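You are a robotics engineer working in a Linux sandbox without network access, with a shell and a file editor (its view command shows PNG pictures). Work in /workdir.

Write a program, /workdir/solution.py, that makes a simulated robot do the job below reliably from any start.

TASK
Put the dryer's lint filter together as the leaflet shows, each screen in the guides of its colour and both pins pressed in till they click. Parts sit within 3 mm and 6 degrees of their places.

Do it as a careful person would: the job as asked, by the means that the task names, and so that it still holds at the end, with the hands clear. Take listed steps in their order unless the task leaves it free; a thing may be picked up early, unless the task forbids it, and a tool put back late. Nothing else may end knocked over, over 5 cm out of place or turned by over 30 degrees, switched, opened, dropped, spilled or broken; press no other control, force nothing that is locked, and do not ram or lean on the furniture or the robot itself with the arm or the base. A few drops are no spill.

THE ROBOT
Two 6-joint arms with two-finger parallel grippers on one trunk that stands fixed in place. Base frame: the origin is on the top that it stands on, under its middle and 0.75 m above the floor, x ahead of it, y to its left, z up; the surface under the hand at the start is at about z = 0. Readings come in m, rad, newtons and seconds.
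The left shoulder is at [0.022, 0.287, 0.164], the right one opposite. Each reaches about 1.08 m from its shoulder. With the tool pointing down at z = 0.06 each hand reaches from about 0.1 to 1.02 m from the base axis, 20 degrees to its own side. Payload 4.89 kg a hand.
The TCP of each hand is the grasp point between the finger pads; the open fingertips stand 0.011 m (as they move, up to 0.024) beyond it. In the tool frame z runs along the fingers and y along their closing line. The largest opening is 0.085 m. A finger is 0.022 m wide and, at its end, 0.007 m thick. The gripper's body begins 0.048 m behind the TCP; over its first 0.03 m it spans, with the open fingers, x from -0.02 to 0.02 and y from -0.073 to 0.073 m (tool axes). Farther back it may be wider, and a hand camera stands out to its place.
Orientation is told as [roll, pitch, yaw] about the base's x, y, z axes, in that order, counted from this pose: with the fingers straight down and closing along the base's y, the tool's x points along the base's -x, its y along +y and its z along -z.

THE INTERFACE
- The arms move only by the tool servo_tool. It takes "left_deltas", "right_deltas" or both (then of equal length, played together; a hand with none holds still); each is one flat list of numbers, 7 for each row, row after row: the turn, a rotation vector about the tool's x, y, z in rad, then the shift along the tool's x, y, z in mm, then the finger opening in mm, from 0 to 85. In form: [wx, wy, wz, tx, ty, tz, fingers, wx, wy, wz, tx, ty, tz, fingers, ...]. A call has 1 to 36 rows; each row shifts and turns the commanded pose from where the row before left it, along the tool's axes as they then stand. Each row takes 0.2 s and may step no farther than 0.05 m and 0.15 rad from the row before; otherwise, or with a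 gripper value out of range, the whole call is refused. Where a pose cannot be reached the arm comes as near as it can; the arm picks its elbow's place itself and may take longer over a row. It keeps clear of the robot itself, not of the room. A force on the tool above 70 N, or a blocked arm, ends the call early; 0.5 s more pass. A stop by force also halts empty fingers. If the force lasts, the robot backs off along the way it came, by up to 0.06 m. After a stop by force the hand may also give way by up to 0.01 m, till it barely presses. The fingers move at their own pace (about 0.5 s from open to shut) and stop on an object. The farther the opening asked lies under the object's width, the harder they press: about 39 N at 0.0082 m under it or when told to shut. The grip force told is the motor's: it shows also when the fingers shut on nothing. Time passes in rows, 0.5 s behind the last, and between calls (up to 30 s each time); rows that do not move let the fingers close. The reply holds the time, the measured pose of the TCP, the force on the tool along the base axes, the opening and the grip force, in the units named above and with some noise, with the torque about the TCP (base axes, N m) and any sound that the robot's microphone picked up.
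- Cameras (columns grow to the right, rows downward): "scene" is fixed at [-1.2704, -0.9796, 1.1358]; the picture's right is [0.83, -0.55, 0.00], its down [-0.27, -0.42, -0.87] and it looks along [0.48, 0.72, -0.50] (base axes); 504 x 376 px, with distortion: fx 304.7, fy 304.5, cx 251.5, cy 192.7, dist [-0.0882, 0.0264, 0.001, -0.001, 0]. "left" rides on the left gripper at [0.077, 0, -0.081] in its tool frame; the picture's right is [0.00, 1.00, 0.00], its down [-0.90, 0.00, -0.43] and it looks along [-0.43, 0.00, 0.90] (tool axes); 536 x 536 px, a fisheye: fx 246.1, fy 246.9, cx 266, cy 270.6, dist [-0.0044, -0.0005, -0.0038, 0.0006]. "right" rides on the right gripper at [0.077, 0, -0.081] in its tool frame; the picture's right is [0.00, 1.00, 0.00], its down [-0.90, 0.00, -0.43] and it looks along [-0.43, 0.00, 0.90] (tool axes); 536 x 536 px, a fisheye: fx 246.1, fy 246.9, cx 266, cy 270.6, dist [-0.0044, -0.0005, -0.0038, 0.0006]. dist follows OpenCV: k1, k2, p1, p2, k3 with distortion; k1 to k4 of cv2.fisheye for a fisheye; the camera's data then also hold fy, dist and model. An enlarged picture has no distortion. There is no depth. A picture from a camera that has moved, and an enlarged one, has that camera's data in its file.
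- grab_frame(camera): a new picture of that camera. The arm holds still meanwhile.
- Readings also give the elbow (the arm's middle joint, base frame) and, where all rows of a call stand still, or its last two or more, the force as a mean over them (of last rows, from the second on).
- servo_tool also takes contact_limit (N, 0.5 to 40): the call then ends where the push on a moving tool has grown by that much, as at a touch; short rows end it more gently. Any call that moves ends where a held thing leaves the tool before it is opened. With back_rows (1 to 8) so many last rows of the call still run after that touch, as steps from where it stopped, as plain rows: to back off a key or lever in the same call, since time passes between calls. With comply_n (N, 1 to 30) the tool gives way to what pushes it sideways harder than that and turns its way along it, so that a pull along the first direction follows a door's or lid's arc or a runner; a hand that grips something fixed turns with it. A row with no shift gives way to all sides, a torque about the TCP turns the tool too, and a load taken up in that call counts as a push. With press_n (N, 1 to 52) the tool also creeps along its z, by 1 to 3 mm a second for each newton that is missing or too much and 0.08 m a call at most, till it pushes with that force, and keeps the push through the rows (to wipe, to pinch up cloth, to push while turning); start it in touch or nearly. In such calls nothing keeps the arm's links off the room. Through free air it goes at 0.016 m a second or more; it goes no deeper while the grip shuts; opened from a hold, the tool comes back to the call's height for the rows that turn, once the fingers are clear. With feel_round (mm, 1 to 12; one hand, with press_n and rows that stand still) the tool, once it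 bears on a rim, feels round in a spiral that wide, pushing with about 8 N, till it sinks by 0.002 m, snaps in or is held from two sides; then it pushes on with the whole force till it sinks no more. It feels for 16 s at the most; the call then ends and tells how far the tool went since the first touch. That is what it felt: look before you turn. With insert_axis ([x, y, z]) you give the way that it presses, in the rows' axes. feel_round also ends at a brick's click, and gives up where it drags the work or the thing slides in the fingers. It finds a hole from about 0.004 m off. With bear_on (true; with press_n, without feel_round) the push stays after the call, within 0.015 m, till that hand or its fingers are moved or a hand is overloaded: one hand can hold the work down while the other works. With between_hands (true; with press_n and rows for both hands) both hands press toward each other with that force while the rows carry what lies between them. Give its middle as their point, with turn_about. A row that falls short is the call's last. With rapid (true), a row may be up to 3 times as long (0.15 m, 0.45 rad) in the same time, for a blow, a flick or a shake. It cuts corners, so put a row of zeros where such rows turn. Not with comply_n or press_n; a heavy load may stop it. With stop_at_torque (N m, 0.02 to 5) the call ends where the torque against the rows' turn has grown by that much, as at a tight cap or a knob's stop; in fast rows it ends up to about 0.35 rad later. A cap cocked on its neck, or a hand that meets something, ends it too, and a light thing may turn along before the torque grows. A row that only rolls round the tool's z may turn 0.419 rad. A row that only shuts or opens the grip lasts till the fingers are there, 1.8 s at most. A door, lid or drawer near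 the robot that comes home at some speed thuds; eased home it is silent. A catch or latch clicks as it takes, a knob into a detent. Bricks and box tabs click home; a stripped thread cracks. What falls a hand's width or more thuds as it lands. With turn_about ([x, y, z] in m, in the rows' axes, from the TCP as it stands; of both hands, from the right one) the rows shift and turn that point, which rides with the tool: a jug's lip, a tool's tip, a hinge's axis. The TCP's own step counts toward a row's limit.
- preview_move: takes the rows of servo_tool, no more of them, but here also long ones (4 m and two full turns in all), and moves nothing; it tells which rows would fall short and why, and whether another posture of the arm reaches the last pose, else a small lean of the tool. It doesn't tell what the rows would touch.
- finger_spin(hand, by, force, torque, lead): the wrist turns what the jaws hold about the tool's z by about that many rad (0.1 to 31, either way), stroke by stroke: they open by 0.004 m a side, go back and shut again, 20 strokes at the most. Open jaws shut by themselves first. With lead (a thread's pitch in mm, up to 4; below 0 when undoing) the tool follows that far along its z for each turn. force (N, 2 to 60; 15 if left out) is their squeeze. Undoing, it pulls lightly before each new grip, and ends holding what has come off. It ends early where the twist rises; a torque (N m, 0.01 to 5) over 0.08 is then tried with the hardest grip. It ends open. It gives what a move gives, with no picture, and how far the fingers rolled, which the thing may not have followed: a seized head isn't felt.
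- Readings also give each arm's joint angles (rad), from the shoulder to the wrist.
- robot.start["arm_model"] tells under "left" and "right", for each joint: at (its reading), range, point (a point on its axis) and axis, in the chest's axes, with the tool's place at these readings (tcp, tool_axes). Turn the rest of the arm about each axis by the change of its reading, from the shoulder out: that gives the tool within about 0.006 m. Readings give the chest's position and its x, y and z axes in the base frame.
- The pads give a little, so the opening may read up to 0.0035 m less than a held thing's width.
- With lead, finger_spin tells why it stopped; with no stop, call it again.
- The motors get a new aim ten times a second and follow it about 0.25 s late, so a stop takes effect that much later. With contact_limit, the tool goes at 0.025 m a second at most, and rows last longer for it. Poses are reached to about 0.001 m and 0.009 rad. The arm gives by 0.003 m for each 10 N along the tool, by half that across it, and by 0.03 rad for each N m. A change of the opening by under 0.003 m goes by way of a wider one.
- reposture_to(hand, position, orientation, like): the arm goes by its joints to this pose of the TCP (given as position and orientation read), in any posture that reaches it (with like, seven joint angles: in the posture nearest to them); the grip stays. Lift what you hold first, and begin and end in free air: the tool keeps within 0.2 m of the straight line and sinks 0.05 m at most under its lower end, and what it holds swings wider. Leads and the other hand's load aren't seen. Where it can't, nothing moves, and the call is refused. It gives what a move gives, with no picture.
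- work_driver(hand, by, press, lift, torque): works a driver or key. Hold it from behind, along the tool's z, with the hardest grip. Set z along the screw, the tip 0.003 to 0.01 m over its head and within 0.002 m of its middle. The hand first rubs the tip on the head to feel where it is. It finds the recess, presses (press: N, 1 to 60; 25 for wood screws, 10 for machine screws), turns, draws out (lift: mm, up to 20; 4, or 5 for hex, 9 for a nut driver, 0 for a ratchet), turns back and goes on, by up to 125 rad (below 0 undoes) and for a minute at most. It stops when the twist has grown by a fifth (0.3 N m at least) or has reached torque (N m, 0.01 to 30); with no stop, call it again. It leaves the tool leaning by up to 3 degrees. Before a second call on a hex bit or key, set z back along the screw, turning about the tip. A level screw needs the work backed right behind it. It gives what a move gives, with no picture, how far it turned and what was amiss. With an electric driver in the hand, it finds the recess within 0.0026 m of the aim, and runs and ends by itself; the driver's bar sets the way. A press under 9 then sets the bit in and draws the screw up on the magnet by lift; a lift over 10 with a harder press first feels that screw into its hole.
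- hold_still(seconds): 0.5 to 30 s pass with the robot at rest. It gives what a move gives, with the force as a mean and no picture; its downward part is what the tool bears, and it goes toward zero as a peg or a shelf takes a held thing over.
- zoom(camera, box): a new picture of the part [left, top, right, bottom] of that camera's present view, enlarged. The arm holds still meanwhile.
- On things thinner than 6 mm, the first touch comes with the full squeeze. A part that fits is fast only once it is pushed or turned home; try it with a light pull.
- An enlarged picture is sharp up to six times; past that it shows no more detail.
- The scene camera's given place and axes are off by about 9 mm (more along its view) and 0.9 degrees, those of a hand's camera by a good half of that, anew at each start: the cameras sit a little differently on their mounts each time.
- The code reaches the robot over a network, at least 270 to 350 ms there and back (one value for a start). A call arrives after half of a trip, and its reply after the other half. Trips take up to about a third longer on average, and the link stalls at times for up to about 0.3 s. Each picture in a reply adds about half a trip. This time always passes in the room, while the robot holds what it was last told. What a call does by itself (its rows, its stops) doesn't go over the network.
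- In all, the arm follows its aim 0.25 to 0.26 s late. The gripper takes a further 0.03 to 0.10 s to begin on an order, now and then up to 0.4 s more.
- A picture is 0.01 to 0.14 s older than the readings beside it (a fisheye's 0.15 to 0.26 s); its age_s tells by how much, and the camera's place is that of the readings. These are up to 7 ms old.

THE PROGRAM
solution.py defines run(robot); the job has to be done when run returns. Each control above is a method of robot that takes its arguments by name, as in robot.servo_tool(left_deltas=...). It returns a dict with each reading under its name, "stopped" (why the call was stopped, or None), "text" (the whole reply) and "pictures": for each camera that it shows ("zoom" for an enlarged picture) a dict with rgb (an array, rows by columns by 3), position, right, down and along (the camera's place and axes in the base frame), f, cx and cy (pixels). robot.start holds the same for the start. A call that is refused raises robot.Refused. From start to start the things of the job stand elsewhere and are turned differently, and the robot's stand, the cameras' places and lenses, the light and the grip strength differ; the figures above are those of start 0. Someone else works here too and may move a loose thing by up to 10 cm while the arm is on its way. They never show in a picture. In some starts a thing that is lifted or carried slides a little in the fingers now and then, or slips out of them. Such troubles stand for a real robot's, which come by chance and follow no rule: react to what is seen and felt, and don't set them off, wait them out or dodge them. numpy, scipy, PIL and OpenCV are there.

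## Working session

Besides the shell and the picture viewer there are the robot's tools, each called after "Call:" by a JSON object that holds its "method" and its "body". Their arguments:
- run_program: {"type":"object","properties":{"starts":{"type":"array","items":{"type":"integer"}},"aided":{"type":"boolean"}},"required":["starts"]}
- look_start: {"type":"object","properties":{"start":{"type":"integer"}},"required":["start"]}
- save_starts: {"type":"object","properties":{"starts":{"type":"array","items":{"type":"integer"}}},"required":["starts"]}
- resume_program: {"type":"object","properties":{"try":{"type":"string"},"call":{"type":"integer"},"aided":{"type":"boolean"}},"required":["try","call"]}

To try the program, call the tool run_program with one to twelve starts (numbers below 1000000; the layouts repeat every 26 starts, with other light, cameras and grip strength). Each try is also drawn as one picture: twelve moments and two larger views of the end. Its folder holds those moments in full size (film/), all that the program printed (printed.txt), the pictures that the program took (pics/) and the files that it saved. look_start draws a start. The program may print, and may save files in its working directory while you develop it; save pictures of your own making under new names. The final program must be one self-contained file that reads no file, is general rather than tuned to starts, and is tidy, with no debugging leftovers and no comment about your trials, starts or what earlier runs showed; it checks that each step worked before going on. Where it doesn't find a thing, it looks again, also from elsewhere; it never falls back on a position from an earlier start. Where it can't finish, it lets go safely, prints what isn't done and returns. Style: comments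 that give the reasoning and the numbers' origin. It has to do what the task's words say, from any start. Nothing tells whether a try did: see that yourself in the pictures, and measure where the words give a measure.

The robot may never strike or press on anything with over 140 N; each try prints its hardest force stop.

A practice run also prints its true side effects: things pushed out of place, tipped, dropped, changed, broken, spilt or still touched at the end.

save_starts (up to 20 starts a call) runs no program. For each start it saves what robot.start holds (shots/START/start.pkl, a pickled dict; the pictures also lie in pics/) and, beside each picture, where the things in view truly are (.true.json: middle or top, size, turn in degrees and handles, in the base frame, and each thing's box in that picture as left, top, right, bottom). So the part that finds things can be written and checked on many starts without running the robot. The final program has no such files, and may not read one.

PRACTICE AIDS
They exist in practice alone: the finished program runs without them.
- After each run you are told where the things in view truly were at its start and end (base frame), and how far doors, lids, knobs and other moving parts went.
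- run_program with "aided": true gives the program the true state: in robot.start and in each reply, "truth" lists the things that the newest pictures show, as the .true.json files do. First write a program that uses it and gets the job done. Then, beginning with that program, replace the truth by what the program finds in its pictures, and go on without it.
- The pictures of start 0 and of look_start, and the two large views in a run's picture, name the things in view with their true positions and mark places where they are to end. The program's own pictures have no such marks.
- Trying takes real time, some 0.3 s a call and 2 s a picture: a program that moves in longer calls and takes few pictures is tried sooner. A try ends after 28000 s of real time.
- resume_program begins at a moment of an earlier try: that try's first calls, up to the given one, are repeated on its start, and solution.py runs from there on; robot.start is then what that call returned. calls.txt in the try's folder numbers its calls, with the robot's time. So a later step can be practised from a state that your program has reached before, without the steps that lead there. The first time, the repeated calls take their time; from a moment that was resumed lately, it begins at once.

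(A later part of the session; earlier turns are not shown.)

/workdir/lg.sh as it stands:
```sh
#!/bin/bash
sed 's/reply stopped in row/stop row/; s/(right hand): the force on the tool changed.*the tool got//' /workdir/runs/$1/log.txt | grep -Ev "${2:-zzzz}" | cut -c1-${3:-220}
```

```bash
cd /workdir && ls && md5sum solution.py sol_final.py && ./lg.sh 038_start1064 'board|follow|truth|survey' 330 | sed -n 40,90p
```

```text
audit.py
build.sh
dr.py
ed.py
lay.py
lay.txt
lg.sh
lib.py
m006.pkl
m18.npy
mall.pkl
mall2.pkl
map_foam.txt
map_pin.txt
map_screen.txt
mont.py
moved.py
pics
runs
shots
show.py
sim.py
sim.txt
sol_014.py
sol_019.py
sol_023.py
sol_final.py
solution.py
src
src_013
src_014
src_018
src_019
src_023
src_030
src_031
src_032
src_033
src_036
src_old
start0
t1.py
t10.py
t11.py
t12.py
t13.py
t14.py
t15.py
t16.py
t17.py
t18.py
t19.py
t2.py
t20.py
t21.py
t22.py
t23.py
t24.py
t25.py
t26.py
t27.py
t28.py
t29.py
t3.py
t30.py
t31.py
t32.py
t33.py
t34.py
t35.py
t36.py
t37.py
t38.py
t4.py
t40.py
t41.py
t42.py
t43.py
t44.py
t45.py
t46.py
t47.py
t48.py
t49.py
t5.py
t50.py
t51.py
t52.py
t53.py
t6.py
t7.py
t8.py
t9.py
v
55c882b0e7205f04a933b885f96b8ac8  solution.py
2dec7558fb0cce2a61c07ea7172f1edb  sol_final.py
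190.8 v25 c148 hold [0.30 -0.74 -0.21 0.56 1.77 1.47] (1 1) 0.0782 
194.4 v27 c151 hold [0.32 -0.75 -0.23 0.73 1.95 1.45] (1 1) 0.0782 
206.7 v28 c157   stop row 16  <298.2 -398.4 66.0|180.0 0.1 130.5> [-0.60 0.30 0.50] [-0.02 0.00 0.03]
206.7 v28 c157 lowered 5.78 0.004 [0.00 0.00] [-0.51 -0.29 -1.78 3.56 2.08 2.26]
217.4 v30 c165 seated foam block [-0.17 0.04 0.88 -1.60 0.65 1.67] 1
217.4 v30 c166   preview right hand would fall short: row 1, 2, 3, 4, 5, 6, 7, 8 (row 1: the arm would meet the robot's body; short by 0.008 m and 0.0 rad; another posture of the arm reaches the last pose)
217.4 v30 c167   preview right hand would fall short: row 1, 2, 3, 4, 5, 6, 7, 8 (row 1: the arm would meet the robot's body; short by 0.008 m and 0.0 rad; another posture of the arm reaches the last pose)
217.4 v30 c170   preview right hand would fall short: row 3 (row 3: the arm would meet the robot's body; short by 0.021 m and 0.0 rad; another posture of the arm reaches the last pose)
217.4 v30 c171   preview right hand would fall short: row 1, 2, 3, 4, 5, 6 (row 1: the arm would meet the robot's body; short by 0.008 m and 0.0 rad; another posture of the arm reaches the last pose)
217.4 v30 c172   preview right hand would fall short: row 1 (row 1: the arm would meet the robot's body; short by 0.008 m and 0.0 rad; another posture of the arm reaches the last pose)
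217.4 v30 c181 plan 1.18 (0.004 <364.3 -203.2 77.5|-180.0 0.0 179.3> None)
233.7 v32 c187 inspect orange screen <365.4 -201.9 39.0|179.8 0.0 -90.1> 0.659 0.67
233.7 v32 c190   preview right hand would fall short: row 22, 23, 24, 25 (row 22: the arm would meet the robot's body; short by 0.003 m and 0.052 rad; another posture of the arm reaches the last pose)
233.7 v32 c195 plan 0.813 (0.004 <365.4 -201.9 77.7|180.0 -0.0 179.9> None)
248.6 v32 c201 gripped 0.0039 [0.18 -0.03 -1.75 7.01 1.97 -5.56]
257.6 v33 c206 hold [0.64 0.33 0.18 -4.71 4.25 5.14] (0.967 1) 0.0039 
261.2 v35 c209 hold [0.11 0.34 0.45 -5.19 0.29 5.57] (0.836 0.864) 0.0039 
274.0 v36 c215 lowered -0.319 0 [0.00 0.00] [0.37 -0.30 0.32 -0.60 2.53 1.28]
281.9 v36 c221   stop row 1 (right hand): the arm was blocked (arm near the robot's body); the commanded pose is now the measured one <239.5 -330.4 113.1|-179.8 -0.1 40.5> [0.40 -0.40 0.50] [0.02 0.00 -0.02]
281.9 v36 c221 PRINT the hand didn't arrive (stopped in row 1 (right hand): the arm was blocked (arm near the robot's body); the commanded pose is now the measured one); looking again
282.9 v36 c222 plan inf None
282.9 v36 c222 plan inf None
282.9 v36 c222 PRINT no way to take the orange screen; looking again
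284.1 v36 c224   preview right hand would fall short: row 1, 2, 3, 4, 5, 6, 7, 8, 9, 10, 11, 12, 13, 14, 15, 16, 17, 18, 19, 20, 21, 22, 23, 24, 25, 26 (row 1: the arm would meet the robot's body; short by 0.012 m and 0.122 r
284.1 v36 c225   preview right hand would fall short: row 3, 4, 5, 6, 7, 8, 9, 10, 11, 12, 13, 14, 15, 16, 17, 18, 19, 20, 21, 22, 23, 24, 25, 26, 27 (row 3: the arm would meet the robot's body; short by 0.012 m and 0.122 rad
301.0 v39 c234 plan inf None
301.0 v39 c234 plan inf None
301.0 v39 c234 PRINT no way to take the orange screen; looking again
313.1 v39 c244 plan 1.07 (0.004 <364.8 -91.2 75.2|177.3 0.4 -179.4> None)
322.9 v41 c250 inspect green screen <365.3 -91.7 38.9|0.0 0.1 -90.2> 0.673 0.735
322.9 v41 c259 plan 0.909 (0.004 <365.3 -91.7 77.5|180.0 0.0 179.8> None)
338.5 v41 c265 gripped 0.0042 [-0.13 0.56 -0.73 -2.00 -2.00 2.73]
347.6 v42 c270 hold [0.71 0.45 0.24 3.41 4.81 1.00] (0.984 0.984) 0.0042 
351.2 v44 c273 hold [0.77 0.46 0.15 2.62 5.22 0.16] (0.967 0.968) 0.0042 
363.9 v45 c279 lowered 0.652 0 [0.00 0.00] [0.27 -0.21 -0.65 4.17 -2.72 -0.01]
372.3 v47 c287 seated green screen [-0.28 0.32 -1.00 13 0.57 0.73] 0.608
372.3 v47 c298 plan 1.18 (0.004 <364.5 -146.9 76.2|-180.0 -0.0 -179.3> None)
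387.0 v49 c304 inspect purple screen <365.3 -146.7 39.2|-0.1 -0.0 89.9> 0.661 0.727
387.0 v49 c311 plan 0.814 (0.004 <365.3 -146.7 77.8|180.0 0.0 179.9> None)
401.6 v49 c317 gripped 0.0041 [0.06 -0.06 -0.34 2.01 2.99 -3.06]
408.5 v50 c322 hold [0.78 0.10 9.65 -0.21 5.68 2.51] (0.952 0.952) 0.0041 
411.6 v52 c325 hold [0.12 -0.04 0.03 0.72 0.68 0.94] (0.95 0.95) 0.0041 
424.6 v53 c331 lowered 0.631 0 [0.00 0.00] [0.24 -0.33 -0.63 -1.01 -2.66 -2.29]
432.9 v55 c339 seated purple screen [-0.49 -0.56 -0.43 8.66 4.05 0.71] 0.837
447.5 v58 c348 plan inf None
447.5 v58 c349   preview right hand would fall short: row 10 (row 10: the arm would meet the robot's body; short by 0.006 m and 0.017 rad; no clear posture reaches the last pose from here; it does with the tool turned by [-0.
447.5 v58 c350   preview right hand would fall short: row 11 (row 11: the arm would meet the robot's body; short by 0.004 m and 0.0 rad; no clear posture reaches the last pose from here; it does with the tool turned by [-0.26
447.5 v58 c351   preview right hand would fall short: row 15 (row 15: the arm would meet the robot's body; short by 0.005 m and 0.0 rad; no clear posture reaches the last pose from here; it does with the tool turned by [-0.26
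447.5 v58 c352   preview right hand would fall short: row 11, 12, 13 (row 11: the arm would meet the robot's body; short by 0.014 m and 0.0 rad; no clear posture reaches the last pose from here; it does with the tool turned b
447.5 v58 c353   preview right hand would fall short: row 19, 20, 21, 22, 23 (row 19: the arm would meet the robot's body; short by 0.008 m and 0.087 rad; no clear posture reaches the last pose from here; it does with the too
447.5 v58 c354   preview right hand would fall short: row 22 (row 22: the arm would meet the robot's body; short by 0.004 m and 0.0 rad; no clear posture reaches the last pose from here; it does with the tool turned by [-0.26
```

```bash
cd /workdir && cat src/f_job.py
```

```text
# ---------------------------------------------------------------- the job

# Setbacks in a row before a part is given up: enough to look thrice from each set of places and regrasp thrice.
MAX_SETBACKS = 12
# The cost of laying a part down for another grasp; an upright hand with room all round costs about 1.
REGRASP = 4.0


class Job:
    """Fits the parts one after the other with one hand, and checks each."""

    def __init__(self, robot):
        self.arm = Arm(robot, "right")
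        self.scene = Scene(robot, self.arm)
        # Poses at which taking didn't work, so that the next try is another.
        self.failed = []
        # Of the held part: its grasp, the hand's pose when it was taken, and how it sat in the hand then.
        self.grasp = self.origin = self.gripped = None

    # ---- choosing how to hold

    def hand_cost(self, tool, openings, part):
        """How awkward a pose of the hand is; infinite if it is out of reach or touches anything but part."""
        lean = np.arccos(np.clip(-tool[2, 2], -1, 1))
        solved = self.arm.solve(tool) if lean < np.radians(68) else None
        if solved is None:
            return np.inf
        joints, wrist = solved
        fingers = carry(tool, np.vstack([gripper(opening).edges[:, :3] for opening in openings]))
        bulk = np.vstack([carry(tool, BULK), (wrist[:, None] + JOINT).reshape(-1, 3)])
        tight = self.scene.clearance(fingers, part)
        roomy = min(self.scene.clearance(bulk, part), bulk[:, 2].min() - BOARD)
        if tight < 0.4 * MM or fingers[:, 2].min() < -0.5 * MM or roomy < 5 * MM:
            return np.inf
        return (1.5 * lean + max(0, 1 - tight / 0.008) + 2 * max(0, 1 - roomy / 0.035)
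                + self.scene.risk(np.vstack([bulk, fingers])) + 2 * max(0, abs(joints[6]) - 2.5))

    def cheapest(self, ways):
        """Of ways, each a cost, a choice and poses of the hand, the cheapest cost and choice within reach."""
        for cost, choice, tools in sorted(ways, key=lambda way: way[0]):
            if cost < np.inf and all(map(self.scene.route, tools)):
                return cost, choice
        return np.inf, None

    def placing(self, part, in_hand, opening):
        """The cost of seating a part held so, with the best spin and height over the seat at which to let go."""
        ways = []
        for spin in part.spins:
            drops = np.arange(0, part.fall + 1e-6, 2 * MM)
            tools = [self.scene.seat(part) @ spin @ part.over(drop) @ inv(in_hand) for drop in drops]
            if self.arm.solve(tools[0]) is not None and self.arm.solve(shifted(tools[0], EZ * 0.09)) is not None:
                crowding = self.arm.crowding(shifted(tools[0], EZ * 0.05), carry(in_hand, part.shape.edges[:, :3]))
                for drop, tool in zip(drops, tools):
                    cost = self.hand_cost(tool, [opening], part)
                    if cost < np.inf:
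                        ways.append((cost + crowding + drop / 0.01, (spin, drop), [tool]))
                        break
        return self.cheapest(ways)

    def picks(self, part, holds, frames):
        """The ways to take a part at any of frames, the cheapest first: cost, grasp and the hand's pose."""
        ways = []
        for grasp, frame in itertools.product(holds, frames):
            tool = frame @ grasp.tool
            cost = grasp.cost + self.hand_cost(tool, [grasp.wide, grasp.width], part)
            if cost < np.inf:
                # A failure counts against all that puts the fingers there, and once more against that very pose.
                tried = sum(1 + (askew(tool, old) < 0.5) for old in self.failed
                            if apart(tool, old) < 0.02 and abs(tool[:3, 1] @ old[:3, 1]) > 0.9)
                ways.append((cost + 2 * tried + 0.15 * askew(self.arm.tool, tool), grasp, tool))
        return sorted(ways, key=lambda way: way[0])

    def rests(self, part):
        """Poses in which the part could be set down for another grasp, each with a cost for the risk of a fall."""
        if part.shape is SEAL:
            return [(part.home @ twin, 0) for twin in part.twins if (part.home @ twin)[2, 2] > 0]
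        # Any part can lie. A block stands well, a pin well on its head and barely on its tip, a screen not at all.
        sides = [(pose(EZ * part.shape.extent[0], turn(EY * -np.pi / 2)), 0)]
        if part.shape in (FOAM, PIN):
            sides.append((pose(EZ * part.shape.extent[2]), 10 if part.shape is PIN else 4))
        if part.shape is PIN:
            sides.append((pose(EZ * PIN.corners[:, 2].max(), DOWN), 1))
        return [(pose(spot, turn(EZ * yaw)) @ side, doubt) for spot in self.scene.spots()
                for side, doubt in sides for yaw in np.radians(range(0, 360, 30))]

    def stages(self, part, seating):
        """The rests that are free, each with the cost of going on from there to the seat and the hand's next pose."""
        holds = [grasp for grasp in part.grasps if grasp.square]
        rests = [(laid, doubt, self.picks(part, holds, [laid])) for laid, doubt in self.rests(part)
                 if self.scene.clearance(carry(laid, part.shape.edges[:, :3]) + EZ * 8 * MM, part) > 5 * MM]
        onward = {grasp: seating(grasp) for _, _, picks in rests for _, grasp, _ in picks}
        # A grasp that can't seat the part may still bring it to a better rest; each round looks one rest further.
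        for _ in range(3):
            stages = []
            for laid, doubt, picks in filter(lambda rest: rest[2], rests):
                cost, grasp, tool = min(picks, key=lambda pick: pick[0] + onward[pick[1]])
                more = doubt + cost + onward[grasp]
                stages.append((laid, more, tool))
                for cost, grasp, _ in picks:
                    onward[grasp] = min(onward[grasp], REGRASP + cost - grasp.cost + more)
        return stages

    def plan(self, part, frame):
        """The best way to deal with a part at frame, or None.

        Gives the grasp, the hand's pose for it and, if the part has to be laid down for another
        grasp before it can be seated, its pose there.
        """
        stages = functools.cache(lambda: list(self.stages(part, seating)))

        @functools.cache
        def seating(grasp):
            return self.placing(part, inv(grasp.tool), grasp.loose)[0] if grasp.square else np.inf

        @functools.cache
        def staging(grasp):
            return self.cheapest([(REGRASP + more + self.hand_cost(laid @ grasp.tool, [grasp.loose], part), laid,
                                   [laid @ grasp.tool, again])
                                  for laid, more, again in stages() if grasp.square or laid[2, 0] > 0.9])

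        least, best, picks = np.inf, None, self.picks(part, part.grasps, [frame @ twin for twin in part.twins])
        for cost, grasp, tool in picks:
            if cost < least and cost + seating(grasp) < least and self.scene.route(tool):
                least, best = cost + seating(grasp), (grasp, tool, None)
        # Going on from a rest costs no less than getting there, which spares most of the search.
        for cost, grasp, tool in picks:
            if cost + 2 * REGRASP < least and cost + staging(grasp)[0] < least and self.scene.route(tool):
                least, best = cost + staging(grasp)[0], (grasp, tool, staging(grasp)[1])
        dbg("plan", least, best and (best[0].width, *best[1:]))  # DBG
        return best

    # ---- taking

    def measure(self, part, hover):
        """Fit the part's pose to two close views, taken 75 mm apart for depth.

        Even the nearer one keeps 20 mm short of hover, as the open hand is the widest.
        """
        scene = self.scene
        inward = unit(np.array([LANE, scene.middle(), hover[2, 3]]) - hover[:3, 3])
        short = [shifted(hover, 0.095 * turn(EZ * angle) @ inward + 0.02 * EZ) for angle in (0, 1, -1, 2, -2)]
        views = []
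        for goals in (short + [shifted(hover, 0.075 * EZ)], [shifted(hover, 0.02 * inward), hover]):
            scene.travel(*goals)
            views.append(scene.close_up(carry(part.frame, part.shape.corners), 0.02))
        guesses = [part.frame]
        if part.shape.colour in COLOURS:
            guesses += settle(views, part.shape, carry(part.frame, 0.3 * part.shape.corners), scene.things(part))
        frame, merit = best_fit(views, part.shape, guesses, scene.things(part))
        # The last view alone must agree too, or the part was moved between the two.
        fresh = frame is not None and refine(views[1:], part.shape, frame, LOOSE, [0.8], scene.things(part))[1]
        dbg("inspect", part.name, frame, merit, fresh)  # DBG
        if min(merit, fresh) < 0.45 or scene.mistaken(part, frame):
            part.frame = None
            raise Trouble(f"the {part.name} isn't where it was")
        part.frame = rested(part.shape, frame)

    def inspect(self, part):
        """Hover over the part and measure it. Gives the plan for it."""
        # From afar a small part's slant is unsure: if no grasp fits, hover as over one that stands upright.
        standing = pose([*part.frame[:2, 3], part.shape.extent[2] + BOARD])
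        way = self.plan(part, part.frame) or self.plan(part, standing)
        for _ in range(3):
            if way is None:
                break
            hover = self.scene.lift(way[1])
            # The way counts as failed till the hand has got there and has seen the part.
            self.failed.append(way[1])
            self.measure(part, hover)
            self.failed.pop()
            way = self.plan(part, part.frame)
            if way and apart(hover, self.scene.lift(way[1])) < 0.02 and askew(hover, way[1]) < 0.3:
                break
        if way is None:
            part.frame = None
            raise Trouble(f"no way to take the {part.name}")
        return way

    def take(self, part, grasp, tool):
        arm, scene = self.arm, self.scene
        # The fingers come down in the plane of their pads, which isn't plumb if the part leans.
        # Under the housing's flange they only get along their own length.
        up = unit(EZ - tool[:3, 1] * tool[2, 1])
        fingers = carry(tool, gripper(grasp.wide).edges[:, :3])
        if scene.way_out(fingers).any():
            up = -tool[:3, 2]
        above = shifted(tool, up * 0.03)
        arm.asked = grasp.wide
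        scene.travel(scene.lift(above))
        # On a thin part that lies flat every millimetre counts, so the fingers go on till they touch.
        deepest = shifted(tool, up * -0.005) if grasp.spare < 2 * MM else tool
        if arm.feel([above, shifted(tool, up * 0.01)], 0.005) or arm.feel([deepest], 0.0015):
            # Closing makes the fingers longer, so they first come off what they have touched.
            arm.shift(up * (tip_reach(grasp.width) - tip_reach(grasp.wide)))
        if gap(tool, arm.tool)[:3] @ up > grasp.spare + MM:
            self.failed.append(tool)
            raise Trouble(f"something is in the way at the {part.name}")
        # Slowly up to the part, which may stand on a narrow foot, then with the full squeeze.
        arm.grip(max(0, grasp.width - 9 * MM), 3 * MM)
        dbg("gripped", arm.opening, gap(tool, arm.measured()) * 1e3)  # DBG
        if not self.holds(grasp):
            self.failed.append(tool)
            arm.grip(max(grasp.wide, min(arm.opening + 0.01, MAX_OPENING)))
            raise Trouble(f"the fingers missed the {part.name}")
        scene.held, scene.in_hand = part, inv(arm.tool) @ tool @ inv(grasp.tool)
        self.grasp, self.origin, self.gripped = grasp, arm.tool, scene.in_hand
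        out = scene.way_out(np.vstack([fingers, carry(part.frame, part.shape.edges[:, :3])]))
        arm.move([shifted(arm.tool, out + EZ * high) for high in (0.004, 0.03)], 0.008, rest=0)

    def holds(self, grasp):
        """The pads give by up to 3.5 mm; on nothing they close to within a millimetre of what is asked."""
        return max(grasp.width - 4.5 * MM, self.arm.asked + 0.8 * MM) < self.arm.opening < grasp.width + 3 * MM

    # ---- seating

    def check_hold(self):
        """See how the part sits in the fingers now; its weight may have drawn it down between the pads."""
        scene, part = self.scene, self.scene.held
        if not self.holds(self.grasp):
            raise Trouble(f"the {part.name} slipped out of the fingers")
        view = scene.close_up(carry(self.arm.tool @ scene.in_hand, part.shape.corners))
        level = unit(np.cross(view.tool[:3, 1], EZ))
        pads = pose(carry(view.tool, EZ * 0.015), np.c_[level, np.cross(EZ, level), EZ])
        # A part that was stood up on the way may have slid in what is now a level direction.
        turned = self.origin[2, :3] @ view.tool[2, :3] < 0.9
        slack = (0.005 if turned else 0.0007, 0.001, 0.005, 0.05 if part.shape is SEAL else 0.01,
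                 0.1 if turned else 0.01, 0.01)
        slides = [np.zeros(3), -EZ] + ([level, -level] if turned else [])
        fits = [refine([view], part.shape, shifted(view.tool @ self.gripped, slide * 6 * MM), slack,
                       (4, 3, 2, 1.2, 0.8, 0.6), scene.things(), pads) for slide in slides]
        frame, _ = max(fits, key=lambda fit: fit[1] + 0.05 * (fit is fits[0]))
        dbg("hold", gap(self.gripped, inv(view.tool) @ frame) * 1e3, [fit[1] for fit in fits], self.arm.opening, dbg_held(frame, part))  # DBG
        scene.in_hand = inv(view.tool) @ frame
        # Unless it has slid, each fit starts from the grip again, so that their errors don't add up.
        if apart(scene.in_hand, self.gripped) > 2.5 * MM:
            self.gripped = scene.in_hand

    def goal(self, spin, height):
        """The hand's pose with the held part at height over its seat."""
        part = self.scene.held
        return self.scene.seat(part) @ spin @ part.over(height) @ inv(self.scene.in_hand)

    def sees_housing(self):
        return self.scene.follow_housing(self.scene.close_up(carry(self.scene.housing, HOUSING.corners), 0.005))

    def detour(self, tool):
        """A cost for stopping at a pose on the way with the held part."""
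        points = carry(tool @ self.scene.in_hand, self.scene.held.shape.edges[:, :3])
        return apart(tool, self.origin) + self.scene.risk(points) + 10 * (self.scene.clearance(points) < 0.012)

    def bring(self, part):
        """Carry the part over its seat, following the housing if it was moved. Gives the spin and the drop."""
        scene = self.scene
        for _ in range(3):
            cost, choice = self.placing(part, scene.in_hand, self.grasp.loose)
            if cost == np.inf:
                break
            spin, drop = choice
            hover = scene.lift(self.goal(spin, part.depth))
            lookouts = [hover]
            if part.shape is COVER:
                # The cover hides what is under it, so the last look is from beside the housing.
                lookouts = [hover @ pose(step) for step in (0.12 * EY, -0.12 * EY, -0.09 * EX)]
                lookouts.sort(key=self.detour)
            scene.travel(*lookouts)
            self.check_hold()
            if self.sees_housing():
                if part.shape is COVER:
                    scene.travel(scene.lift(self.goal(spin, part.depth)))
                return spin, drop
            scene.find_housing()
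        raise Trouble(f"the {part.name} can't be brought to its place")

    def lower(self, part):
        """Feel the part down into its seat. Where it meets an edge, try beside it, and then look again."""
        arm = self.arm
        # The parts have 0.7 to 1 mm of play each way, so steps of 0.9 mm miss no opening.
        cross = [(1, 0), (-1, 0), (0, 1), (0, -1)]
        wider = [(1, 1), (-1, 1), (-1, -1), (1, -1), (2, 0), (-2, 0), (3.5, 0), (-3.5, 0)]
        for pattern in ([], cross, cross + wider):
            spin, drop = self.bring(part)
            if arm.feel([self.goal(spin, part.depth + 10 * MM)], 0.005):
                arm.shift(EZ * 6 * MM)
            self.check_hold()
            if part.shape is not COVER and not self.sees_housing():
                continue
            across, mouth = unit(arm.tool[:3, 1] * [1, 1, 0]), part.depth
            for beside in 0.9 * MM * np.array([(0, 0), *pattern]):
                aside = beside[0] * np.cross(EZ, across) + beside[1] * across
                heights = [*(mouth + np.array([6, 3.5, 1.5]) * MM), max(drop, part.depth - 4 * MM), drop]
                way = [shifted(self.goal(spin, height), aside) for height in heights]
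                # A stop comes 0.25 s late, so the mouth is passed at 6 mm a second: 1.5 mm or 5 N too far.
                if not arm.feel(way[:4], 0.0012, 1.5 * TOUCH):
                    arm.feel(way[4:], 0.0025, 1.5 * TOUCH)
                left = arm.tool[2, 3] - way[-1][2, 3] + drop
                dbg("lowered", left * 1e3, drop, beside * 1e3, gap(arm.tool, way[-1]) * 1e3)  # DBG
                if left < part.fall + MM:
                    return
                if not self.holds(self.grasp):
                    break
                mouth = max(part.depth, left)
        raise Trouble(f"the {part.name} doesn't go in")

    def let_go(self):
        part = self.scene.held
        part.frame = self.arm.tool @ self.scene.in_hand
        self.arm.grip(self.grasp.loose, 4 * MM)
        self.scene.held = None
        self.arm.move([shifted(self.arm.tool, EZ * 0.03)], 0.008, rest=0)
        self.rise()

    def set_down(self, tool):
        """Put the held part down with the hand at this pose; or right below, if the hand can't get there."""
        with contextlib.suppress(Trouble):
            self.scene.travel(self.scene.lift(tool))
        if self.holds(self.grasp):
            self.arm.feel([at_height(self.arm.tool, tool[2, 3])], 0.003)
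            self.let_go()

    def rise(self):
        """Straight up to the travelling height, and only there open wide."""
        self.arm.move([self.scene.lift(self.arm.tool)], 0.02, rest=0 if self.arm.asked < MAX_OPENING else 1)
        if self.arm.asked < MAX_OPENING:
            self.arm.grip(MAX_OPENING)

    def press(self, part, force):
        """Push on top of a part with the shut fingertips. True if it then is as high as a seated one."""
        arm, scene = self.arm, self.scene
        top = part.seat[2, 3] + part.shape.extent[2] + tip_reach(0)
        arm.asked = 0.0
        scene.travel(*map(scene.lift, scene.upright(part.seat[0, 3], z=top + part.depth)))
        if not arm.feel([at_height(arm.tool, top + 6 * MM)], 0.004):
            if not arm.feel([at_height(arm.tool, top - 4 * MM)], 0.0012):
                self.rise()
                return False
        arm.move([arm.tool], rest=10, press_n=force)
        high = arm.tool[2, 3] - top
        dbg("pressed", high * 1e3, arm.read("wrist_force"))  # DBG
        self.rise()
        return abs(high) < 2 * MM

    def nudge(self, seal):
        """A seal that hangs on the rim stands out on its low side: push it back from there, so that it drops."""
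        arm, scene = self.arm, self.scene
        local = inv(scene.housing) @ seal.frame
        sag = local[:2, 2] * np.sign(local[2, 2]) * SEAL.extent[:2]
        axis = int(np.abs(sag).argmax())
        out = np.eye(3)[axis] * np.sign(sag[axis])
        # The fingers' side, 11 mm from their middle, pushes just over the ledge and beside the pin's boss.
        end = out * (SEAL.extent[axis] + 10.5 * MM) + np.cross(EZ, out) * 0.03 + EZ * (0.0415 + tip_reach(0))
        run_up = out * (abs(local[axis, 3]) + 8 * MM)
        arm.asked = 0.0
        scene.travel(*map(scene.lift, scene.upright(*(end + run_up), across=axis == 1)))
        if not arm.feel([at_height(arm.tool, end[2])], 0.004):
            arm.feel([shifted(arm.tool, scene.housing[:3, :3] @ -run_up)], 0.002)
        self.rise()

    def seated(self, part):
        """Look whether the part sits in its place, well within the task's 3 mm and 6 degrees."""
        scene = self.scene
        along = part.seat[0, 3]
        # Seen from straight above, an upright plate would show little of its height.
        lookout = 0 if part.shape in (SEAL, COVER) else along - np.copysign(0.02, along)
        for _ in range(2):
            scene.travel(*map(scene.lift, scene.upright(lookout, z=0.15) + scene.upright(lookout, 0, 0.15, False)))
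            if part.shape is COVER or self.sees_housing():
                break
            scene.find_housing()
        seat = scene.seat(part)
        frame, agree = seat_fit(scene.close_up(carry(seat, part.shape.corners)), part, seat, scene.things(part))
        error = part.error(frame, seat)
        dbg("seated", part.name, error * 1e3, agree)  # DBG
        part.frame = frame if agree > 0.5 else None
        return agree > 0.5 and np.linalg.norm(error[:3]) < 2.3 * MM and np.linalg.norm(error[3:5]) < np.radians(3)

    def secure(self, part):
        """Check a part that was let go at its place, and help it home if it needs that."""
        if part.shape is PIN:
            clicked = re.search("heard.*(snap|click)", self.arm.heard)
            home = (self.seated(part) and clicked) or self.press(part, 35)
        elif part.shape is SEAL:
            home = self.seated(part)
            for _ in range(3):
                if not home and part.frame is not None:
                    self.nudge(part)
                    home = self.seated(part)
        else:
            home = self.seated(part) or (part.shape is not COVER and self.press(part, 6))
        dbg_truth(self)  # DBG
        if not home:
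            raise Trouble(f"the {part.name} doesn't sit in its place")
        part.frame, part.placed = self.scene.seat(part), True

    # ---- the whole

    def entered(self, part):
        """Whether a loose part stands in the mouth of its seat, as after a slip on the way in."""
        error = part.error(part.frame, self.scene.seat(part))
        play, lean = (0.012, 0.25) if part.shape is SEAL else (0.003, 0.1)
        return np.linalg.norm(error[:2]) < play and np.linalg.norm(error[3:5]) < lean and -error[2] < 0.7 * part.depth

    def fit(self, part):
        arm, scene = self.arm, self.scene
        if scene.housing is None:
            scene.begin()
        if part.frame is None:
            scene.survey()
            if part.frame is None:
                raise Trouble(f"the {part.name} wasn't found")
            if self.entered(part):
                return self.secure(part)
        grasp, tool, laid = self.inspect(part)
        self.take(part, grasp, tool)
        if laid is not None:
            self.set_down(laid @ inv(scene.in_hand))
            raise Trouble(f"the {part.name} " + ("slipped out" if scene.held else "was laid down for a better grasp"))
        arm.heard = ""
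        self.lower(part)
        if part.shape is PIN:
            # A thumb's push; it stays under what the pads hold by friction at their 39 N.
            arm.move([arm.tool], rest=8, press_n=22, insert_axis=[float(x) for x in -arm.tool[2, :3]])
            dbg("pushed", arm.measured() @ scene.in_hand, arm.read("wrist_force"))  # DBG
        self.let_go()
        return self.secure(part)

    def recover(self):
        """After trouble: put back what is still held, and bring the hand up."""
        scene = self.scene
        if scene.held and self.holds(self.grasp):
            self.failed.append(self.origin)
            self.set_down(self.origin)
        if scene.held:
            start, end = self.origin @ scene.in_hand, self.arm.tool @ scene.in_hand
            scene.held.trail = [at_height(nudged(start, gap(start, end) * k / 4), 0.03) for k in (4, 3, 2, 1)]
            scene.held.frame, scene.held = None, None
        self.rise()

    def work(self):
        """Gives the parts that aren't in. A later part would shut an earlier one out, so none is skipped."""
        waiting, setbacks = list(self.scene.parts), 0
        while waiting and setbacks < MAX_SETBACKS:
            try:
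                self.fit(waiting[0])
                waiting, setbacks = waiting[1:], 0
            except (Trouble, self.arm.robot.Refused) as trouble:
                print(f"{trouble}; looking again")
                setbacks += 1
                with contextlib.suppress(self.arm.robot.Refused):
                    self.recover()
                if setbacks % 3 == 0:
                    # The leaflet leaves the order within a step free, and one part may be in the other's way.
                    alike = sum(part.kind == waiting[0].kind for part in waiting)
                    waiting.insert(alike - 1, waiting.pop(0))
        self.arm.move([at_height(self.arm.tool, max(self.arm.tool[2, 3], 0.22))])
        return waiting


def run(robot):
    dbg_start(robot)  # DBG
    job = Job(robot)
    if not Arm(robot, "left").park(job.arm):
        print("the left arm was stopped on its way aside")
    missing = [part.name for part in job.work()]
    print(f"not fitted: {', '.join(missing)}" if missing else "the filter is together")
```

```bash
cd /workdir && ./lg.sh 038_start1064 'board|follow|truth|survey|preview' 260 | sed -n 50,120p; ls runs/038_start1064; sed -n 215,226p runs/038_start1064/calls.txt | cut -c1-300
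```

```text
408.5 v50 c322 hold [0.78 0.10 9.65 -0.21 5.68 2.51] (0.952 0.952) 0.0041 
411.6 v52 c325 hold [0.12 -0.04 0.03 0.72 0.68 0.94] (0.95 0.95) 0.0041 
424.6 v53 c331 lowered 0.631 0 [0.00 0.00] [0.24 -0.33 -0.63 -1.01 -2.66 -2.29]
432.9 v55 c339 seated purple screen [-0.49 -0.56 -0.43 8.66 4.05 0.71] 0.837
447.5 v58 c348 plan inf None
447.5 v58 c388 plan inf None
447.5 v58 c388 PRINT no way to take the orange screen; looking again
519.1 v66 c411 seated orange screen [-0.00 -1.30 -0.19 -4.37 -9.42 2.33] 0.747
519.1 v66 c422 plan 2.64 (0.007 <260.0 -564.6 42.9|180.0 -0.0 179.8> None)
533.3 v68 c434 inspect seal frame <261.2 -654.6 23.2|0.3 0.0 89.9> 0.8 0.896
533.3 v68 c438 plan 2.53 (0.007 <261.3 -565.6 43.9|-180.0 -0.0 179.9> None)
548.3 v68 c444 gripped 0.0075 [-0.23 0.36 0.02 2.00 0.00 3.61]
557.5 v69 c449 hold [0.01 0.54 2.36 -20 9.51 -3.05] (0.873 0.868) 0.0075 
561.1 v71 c452 hold [0.13 0.50 2.52 -20 8.08 -1.47] (0.732 0.73) 0.0075 
571.4 v72 c458 lowered 15.6 0.016 [0.00 0.00] [-0.10 0.79 0.37 0.79 -0.34 -2.20]
579.8 v74 c466 seated seal frame [-0.13 0.76 0.22 -7.79 12 -0.70] 0.899
579.8 v74 c469 plan 0.129 (0.014 <389.6 -654.3 62.2|180.0 -0.0 89.9> None)
589.8 v76 c475 inspect cover <391.4 -654.1 7.6|0.1 -0.4 89.9> 0.946 0.96
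589.8 v76 c478 plan 0.00043 (0.014 <391.4 -654.1 63.2|-180.0 -0.0 89.9> None)
603.4 v76 c484 gripped 0.0139 [-0.30 0.16 0.18 -9.00 -2.00 2.70]
610.0 v77 c489 hold [0.93 -0.31 -0.18 0.86 4.69 -0.97] (0.942 0.942) 0.0139 
615.9 v79 c494 hold [0.93 -0.24 0.11 -0.38 2.22 -2.49] (0.89 0.877) 0.0139 
624.8 v79 c499 lowered -0.361 0 [0.00 0.00] [-0.50 -0.23 0.36 2.21 -2.90 -1.93]
635.9 v80 c506 seated cover [-1.07 0.41 0.22 13 -12 -0.11] 0.943
635.9 v80 c510 plan 8.93 (0.021 <175.1 -120.8 25.6|-180.0 39.4 151.6> None)
646.6 v82 c516 inspect pin <194.4 -129.0 12.3|-94.2 -1.8 66.5> 0.94 0.917
646.6 v82 c522 plan 7.62 (0.021 <180.1 -122.7 29.0|-180.0 29.2 156.4> None)
665.2 v82 c528 gripped 0.021 [0.63 -0.57 -0.22 -0.55 -3.43 -1.40]
674.5 v83 c533 hold [1.39 -0.24 -0.30 -0.05 -4.10 -0.32] (0.656 0.636 0.656 0.656) 0.021 
679.3 v85 c536 hold [1.93 -0.22 -0.45 -0.59 35 -1.13] (0.667 0.649 0.742 0.649) 0.021 
690.0 v86 c542   stop row 5  <203.1 -281.5 72.6|180.0 -62.6 -64.1> [0.80 0.30 0.10] [0.00 0.04 -0.01]
690.0 v86 c542 lowered 12.4 0 [0.00 0.00] [0.50 -0.56 -12 -1.47 -3.76 -1.64]
692.4 v86 c543 pushed <210.8 -297.4 59.7|0.2 0.4 116.0> [-4.30 0.90 22]
704.2 v88 c551 seated pin [-0.44 0.02 -9.34 -0.21 -17 0.23] 0.718
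712.1 v88 c556   stop row 11  <211.9 -298.0 100.8|180.0 0.0 -139.7> [0.60 0.10 -1.40] [-0.04 -0.02 -0.02]
715.0 v88 c557   reply heard: snap <211.9 -298.0 91.5|-179.9 -0.1 -139.7> [-10 -0.20 35] [-0.01 0.26 -0.02]
715.0 v88 c557 pressed -0.981 [-10 -0.20 35]
718.2 v88 c571 plan 2.13 (0.021 <444.2 -69.1 47.9|-180.0 30.3 -122.6> None)
731.5 v90 c577 inspect pin <449.0 -61.6 20.4|0.5 -0.3 -4.5> 0.964 0.965
731.5 v90 c588 plan 1.76 (0.021 <449.0 -61.6 49.8|180.0 0.0 -124.5> None)
743.6 v92 c594 inspect pin <449.2 -61.2 20.2|0.1 0.3 -4.1> 0.894 0.796
743.6 v92 c605 plan 1.68 (0.021 <449.2 -61.2 49.6|180.0 -0.0 -124.1> None)
764.2 v92 c611 gripped 0.0208 [0.29 0.33 -0.02 1.66 -1.12 2.71]
773.7 v93 c616 hold [0.31 0.04 2.68 -0.02 -0.06 0.01] (0.556 0.556) 0.0207 
778.1 v95 c619 hold [0.19 -0.05 -0.23 0.81 0.19 -0.01] (0.486 0.459) 0.0207 
789.1 v96 c625   stop row 8  <349.0 -458.2 85.5|179.8 0.1 115.6> [-0.20 0.10 -2.20] [0.05 -0.01 0.01]
789.1 v96 c625 lowered 5.64 0 [0.00 0.00] [0.33 -0.28 -5.64 -1.08 1.94 0.85]
791.5 v96 c626   reply heard: snap <349.6 -459.1 77.1|179.7 0.3 115.6> [-3.60 2.10 20] [0.02 0.05 0.02]
791.5 v96 c626 pushed <349.4 -458.3 45.2|-0.2 0.2 115.4> [-3.60 2.10 20]
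803.5 v98 c634 seated pin [0.50 0.59 0.65 -1.90 0.91 0.99] 0.852
807.1 v98 c635 PRINT the filter is together
807.1 v98 c635 real 1.09e+03 cpu 91
calls.txt
film
film.png
log.txt
path.pkl
pics
printed.txt
solution.py
views.pkl
215 274.0 s servo_tool
216 276.3 s servo_tool
217 278.0 s servo_tool
218 279.0 s servo_tool
219 280.7 s servo_tool
220 281.0 s preview_move
221 281.9 s servo_tool
222 282.9 s servo_tool
223 284.1 s servo_tool
224 284.4 s preview_move
225 284.8 s preview_move
226 285.2 s preview_move
```

```bash
cd /workdir && cat src/d_arm.py
```

```text
# ---------------------------------------------------------------- an arm

class Trouble(Exception):
    """A step didn't work out; the caller looks again and tries anew."""


class Arm:
    """Kinematics of one arm and its moves, given as poses of the tool in the base frame."""

    def __init__(self, robot, side):
        self.robot, self.side, self.reply = robot, side, robot.start
        self.asked = MAX_OPENING
        self.heard = ""
        self.tool = self.measured()
        model = robot.start["arm_model"][side]
        chest = pose(robot.start["chest position"], np.array(robot.start["chest axes"]).T)
        self.at, self.range = np.array(model["at"]), np.array(model["range"])
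        self.points = carry(chest, np.array(model["point"]))
        self.axes = unit(np.array(model["axis"]) @ chest[:3, :3].T)
        self.home = chest @ pose(model["tcp"], turn(turn_of(np.array(model["tool_axes"]).T)))
        self.base = self.points[0] * [1, 1, 0]
        # The arms mirror each other: the first joint turns the right one to the left, and the reverse.
        self.mirror = np.sign(self.axes[0, 2])
        steps = np.diff(self.points[[1, 3, 4]], axis=0)
        self.upper, self.fore = np.linalg.norm(np.cross(steps, self.axes[1]), axis=1)
        self.offset = (self.points[5] - self.points[0]) @ self.axes[1]
        self.wrist = (self.points[6] - self.points[4]) @ self.axes[5] * -self.mirror
        self.length = (self.home[:3, 3] - self.points[5]) @ self.home[:3, 2]

    def read(self, name):
        return np.array(self.reply[f"{self.side}_{name}"])

    def measured(self):
        return pose(self.read("position"), Rotation.from_euler("xyz", self.read("orientation")).as_matrix() @ DOWN)

    @property
    def opening(self):
        return float(self.read("opening"))

    def forward(self, joints):
        frame = np.eye(4)
        for point, axis, angle in zip(self.points, self.axes, joints - self.at):
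            rotation = turn(axis * angle)
            frame = frame @ pose(point - rotation @ point, rotation)
        return frame @ self.home

    def solve(self, frame):
        """Joints for a tool pose (elbow up, wrist outward) with the places of the arm's outer joints, or None."""
        along = frame[:3, 2]
        hand = frame[:3, 3] - self.length * along
        out = hand - self.points[0]
        radius = np.hypot(out[0], out[1])
        if radius < 1.15 * abs(self.offset):
            return None
        heading = np.arctan2(out[1], out[0]) - np.arcsin(self.offset / radius)
        ahead, across = turn(EZ * heading)[:, :2].T
        link = unit(np.cross(along, across))
        wrist = hand - self.wrist * link
        far, high = (wrist - self.points[0]) @ ahead, wrist[2] - self.points[1, 2]
        bend = (far ** 2 + high ** 2 - self.upper ** 2 - self.fore ** 2) / (2 * self.upper * self.fore)
        # Near a straight elbow or a wrist in line with it, small moves need fast joints.
        if abs(bend) > 0.975 or abs(along @ across) > 0.9:
            return None
        elbow = np.arccos(bend)
        shoulder = np.arctan2(far, high) - np.arctan2(self.fore * np.sin(elbow), self.upper + self.fore * bend)
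        joints = np.array([self.mirror * wrap(heading), shoulder, 0, elbow,
                           shoulder + elbow + np.arctan2(link[2], link @ ahead),
                           np.arccos(self.mirror * along @ across),
                           -self.mirror * np.arctan2(-link @ frame[:3, 1], -link @ frame[:3, 0])])
        margin = np.minimum(0.1, np.ptp(self.range, axis=1) / 2)
        if np.any(joints < self.range[:, 0] + margin) or np.any(joints > self.range[:, 1] - margin):
            return None
        return joints, np.vstack([hand, np.linspace(wrist, wrist - 1.1 * self.offset * across, 3)])

    def crowding(self, frame, load):
        """A cost for the points of a load (tool frame) coming within 30 mm of the arm's foot and shoulder."""
        solved = self.solve(frame)
        if solved is None:
            return 0.0
        side = turn(self.axes[0] * (solved[0][0] - self.at[0])) @ (self.points[1] - self.points[0])
        # Both are 120 mm thick, and the shoulder's cap stands out a little past the upper arm.
        balls = self.points[0] + [-0.06 * EZ, 0 * side, 0.6 * side, 1.15 * side]
        room = np.linalg.norm(carry(frame, load)[:, None] - balls, axis=-1).min() - 0.06
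        return (max(0, 0.03 - room) / 0.01) ** 2

    def route(self, goal, lift, centre, lane):
        """Poses to goal: up, across and down, with the last joint in its range.

        lift raises a pose to a safe height. The hand turns about centre (tool frame), so that a load
        sweeps as little as it can. It travels and turns in the lane, a level box given by two corners.
        """
        ends = [lift(self.tool), lift(goal)]
        solved = [self.solve(frame) for frame in ends]
        if solved[1] is None:
            return None
        first = self.read("joint angles") if solved[0] is None else solved[0][0]
        last = solved[1][0]
        hand = -self.length * EZ
        nearest = min(0.25, *(np.linalg.norm((carry(frame, hand) - self.base)[:2]) for frame in ends))

        def off_foot(frame):
            out = (carry(frame, hand) - self.base) * [1, 1, 0]
            return lift(shifted(frame, out * max(0, nearest / np.linalg.norm(out) - 1)))

        def in_lane(frame):
            place = carry(frame, centre)[:2]
            return shifted(frame, np.r_[np.clip(place, *lane) - place, 0])

        turns = list(map(in_lane, ends))
        places = [carry(frame, centre) for frame in turns]
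        count = int(max(apart(*turns) / 0.15, np.abs(last - first).max() / 0.5)) + 1
        between = []
        for share in np.arange(1, count) / count:
            rotation = self.forward(first + share * (last - first))[:3, :3]
            between.append(pose(places[0] + share * (places[1] - places[0]) - rotation @ centre, rotation))
        return [ends[0], *map(off_foot, [turns[0], *between, turns[1]]), ends[1], goal]

    def _rows(self, poses, step, twist):
        rows, frame = [], self.tool
        for goal in poses:
            shift, spin = goal[:3, 3] - frame[:3, 3], turn_of(inv(frame) @ goal)
            count = int(np.ceil(max(np.linalg.norm(shift) / step, np.linalg.norm(spin) / twist) - 1e-6))
            for k in range(count):
                axes = frame[:3, :3] @ turn(spin * k / count)
                rows.append([*spin / count, *axes.T @ shift / count / MM, self.asked / MM])
            frame = goal
        return rows

    def _deltas(self, rows):
        return {f"{self.side}_deltas": [float(value) for row in rows for value in row]}

    def _servo(self, rows, **options):
        for first in range(0, len(rows), MAX_ROWS):
            self.reply = self.robot.servo_tool(**self._deltas(rows[first:first + MAX_ROWS]), **options)
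            self.heard += self.reply["text"]
            dbg_reply(self)  # DBG
            if self.reply["stopped"]:
                break
        # Each move starts from the reading, and so makes up for what the last one was off.
        self.tool = self.measured()
        return self.reply["stopped"]

    def reaches(self, poses):
        """Whether the arm can follow these poses from where it is, by the robot's own check."""
        if any(self.solve(frame) is None for frame in poses[1:]):
            return False
        # The check skips what lies within a row, so the rows are as short as one call allows.
        for step in (0.03, 0.05, 0.08, 0.13, 0.3):
            rows = self._rows(poses, step, 5 * step)
            if len(rows) <= MAX_ROWS:
                break
        try:
            return not rows or "fall short" not in self.robot.preview_move(**self._deltas(rows[:MAX_ROWS]))["text"]
        except self.robot.Refused:
            return False

    def move(self, poses, step=0.035, twist=0.14, rest=1, **options):
        """Follow the poses at step metres and twist radians a row. Gives why it was stopped, or None."""
        rows, still = self._rows(poses, step, twist), [0] * 6 + [self.asked / MM]
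        return self._servo(rows + [still] * (rest if rows else max(rest, 1)), **options)

    def feel(self, poses, step, force=TOUCH):
        """Go from pose to pose, with a new reading at each, till something is touched. True if it is."""
        return any(self.move([goal], step, contact_limit=force) for goal in poses)

    def shift(self, by, step=0.01, **options):
        return self.move([shifted(self.tool, by)], step, **options)

    def grip(self, opening, pace=1.0):
        """Ask for an opening, at pace metres a row."""
        count = max(1, int(np.ceil(abs(opening - self.asked) / pace)))
        ramp = np.linspace(self.asked, opening, count + 1)[1:]
        self.asked = opening
        return self._servo([[0] * 6 + [width / MM] for width in [*ramp, opening]])

    def way_aside(self, other):
        """Joint angles on the way to behind the robot: past the other hand and the trunk, or else round outside.

        The hand starts in free air, but furniture may stand close beside it and hang over the counter.
        So the arm first turns away as it is, and only draws itself up once it no longer points ahead.
        """
        joints = self.read("joint angles")

        def posture(swing, lean=joints[1], bend=joints[3]):
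            return [swing, lean, 0, bend, joints[4] + lean + bend - joints[1] - joints[3], *joints[5:]]

        # Shoulder and elbow for the hand about 0.35 m from the foot, low and high, for either set of the wrist.
        low, high = ((-0.42, 1.93), (-0.05, 0.65)) if joints[5] > 0 else ((0.2, 1.3), (-0.05, 0.85))
        # The parts lie spread over some 0.7 m. Hands that are further apart may have furniture between them.
        inward = abs(self.tool[1, 3] - other.tool[1, 3]) < 0.7
        if turn(EZ * self.mirror * joints[0]) @ EX @ (self.tool[:3, 3] - self.base) < 0:
            # The arm reaches backward over its own shoulder, and can't leave that posture on the way.
            stations = [posture(joints[0] + swing, -0.5, 0.35) for swing in ((0.6, 3.2) if inward else (-1.7,))]
        elif inward:
            away = joints[0] + 0.35
            side = max(away, 0.6)
            stations = [posture(away), posture(side, *low), posture(side + 0.6, *high), posture(2.2, *high)]
        else:
            stations = [posture(joints[0] - 0.35), posture(-2.7, *high)]
        return [step for pair in zip([joints, *stations], stations) for step in np.linspace(*pair, 11)[1:]]

    def park(self, other):
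        """Get out of the other arm's way. Where something stops it, it backs off from that. True if it got there."""
        path = [self.forward(joints) for joints in self.way_aside(other)]
        if not self.move(path, step=0.045):
            return True
        reached = np.argmin([apart(self.tool, frame) for frame in path])
        self.move(path[:reached][:-4:-1])
        return False
```

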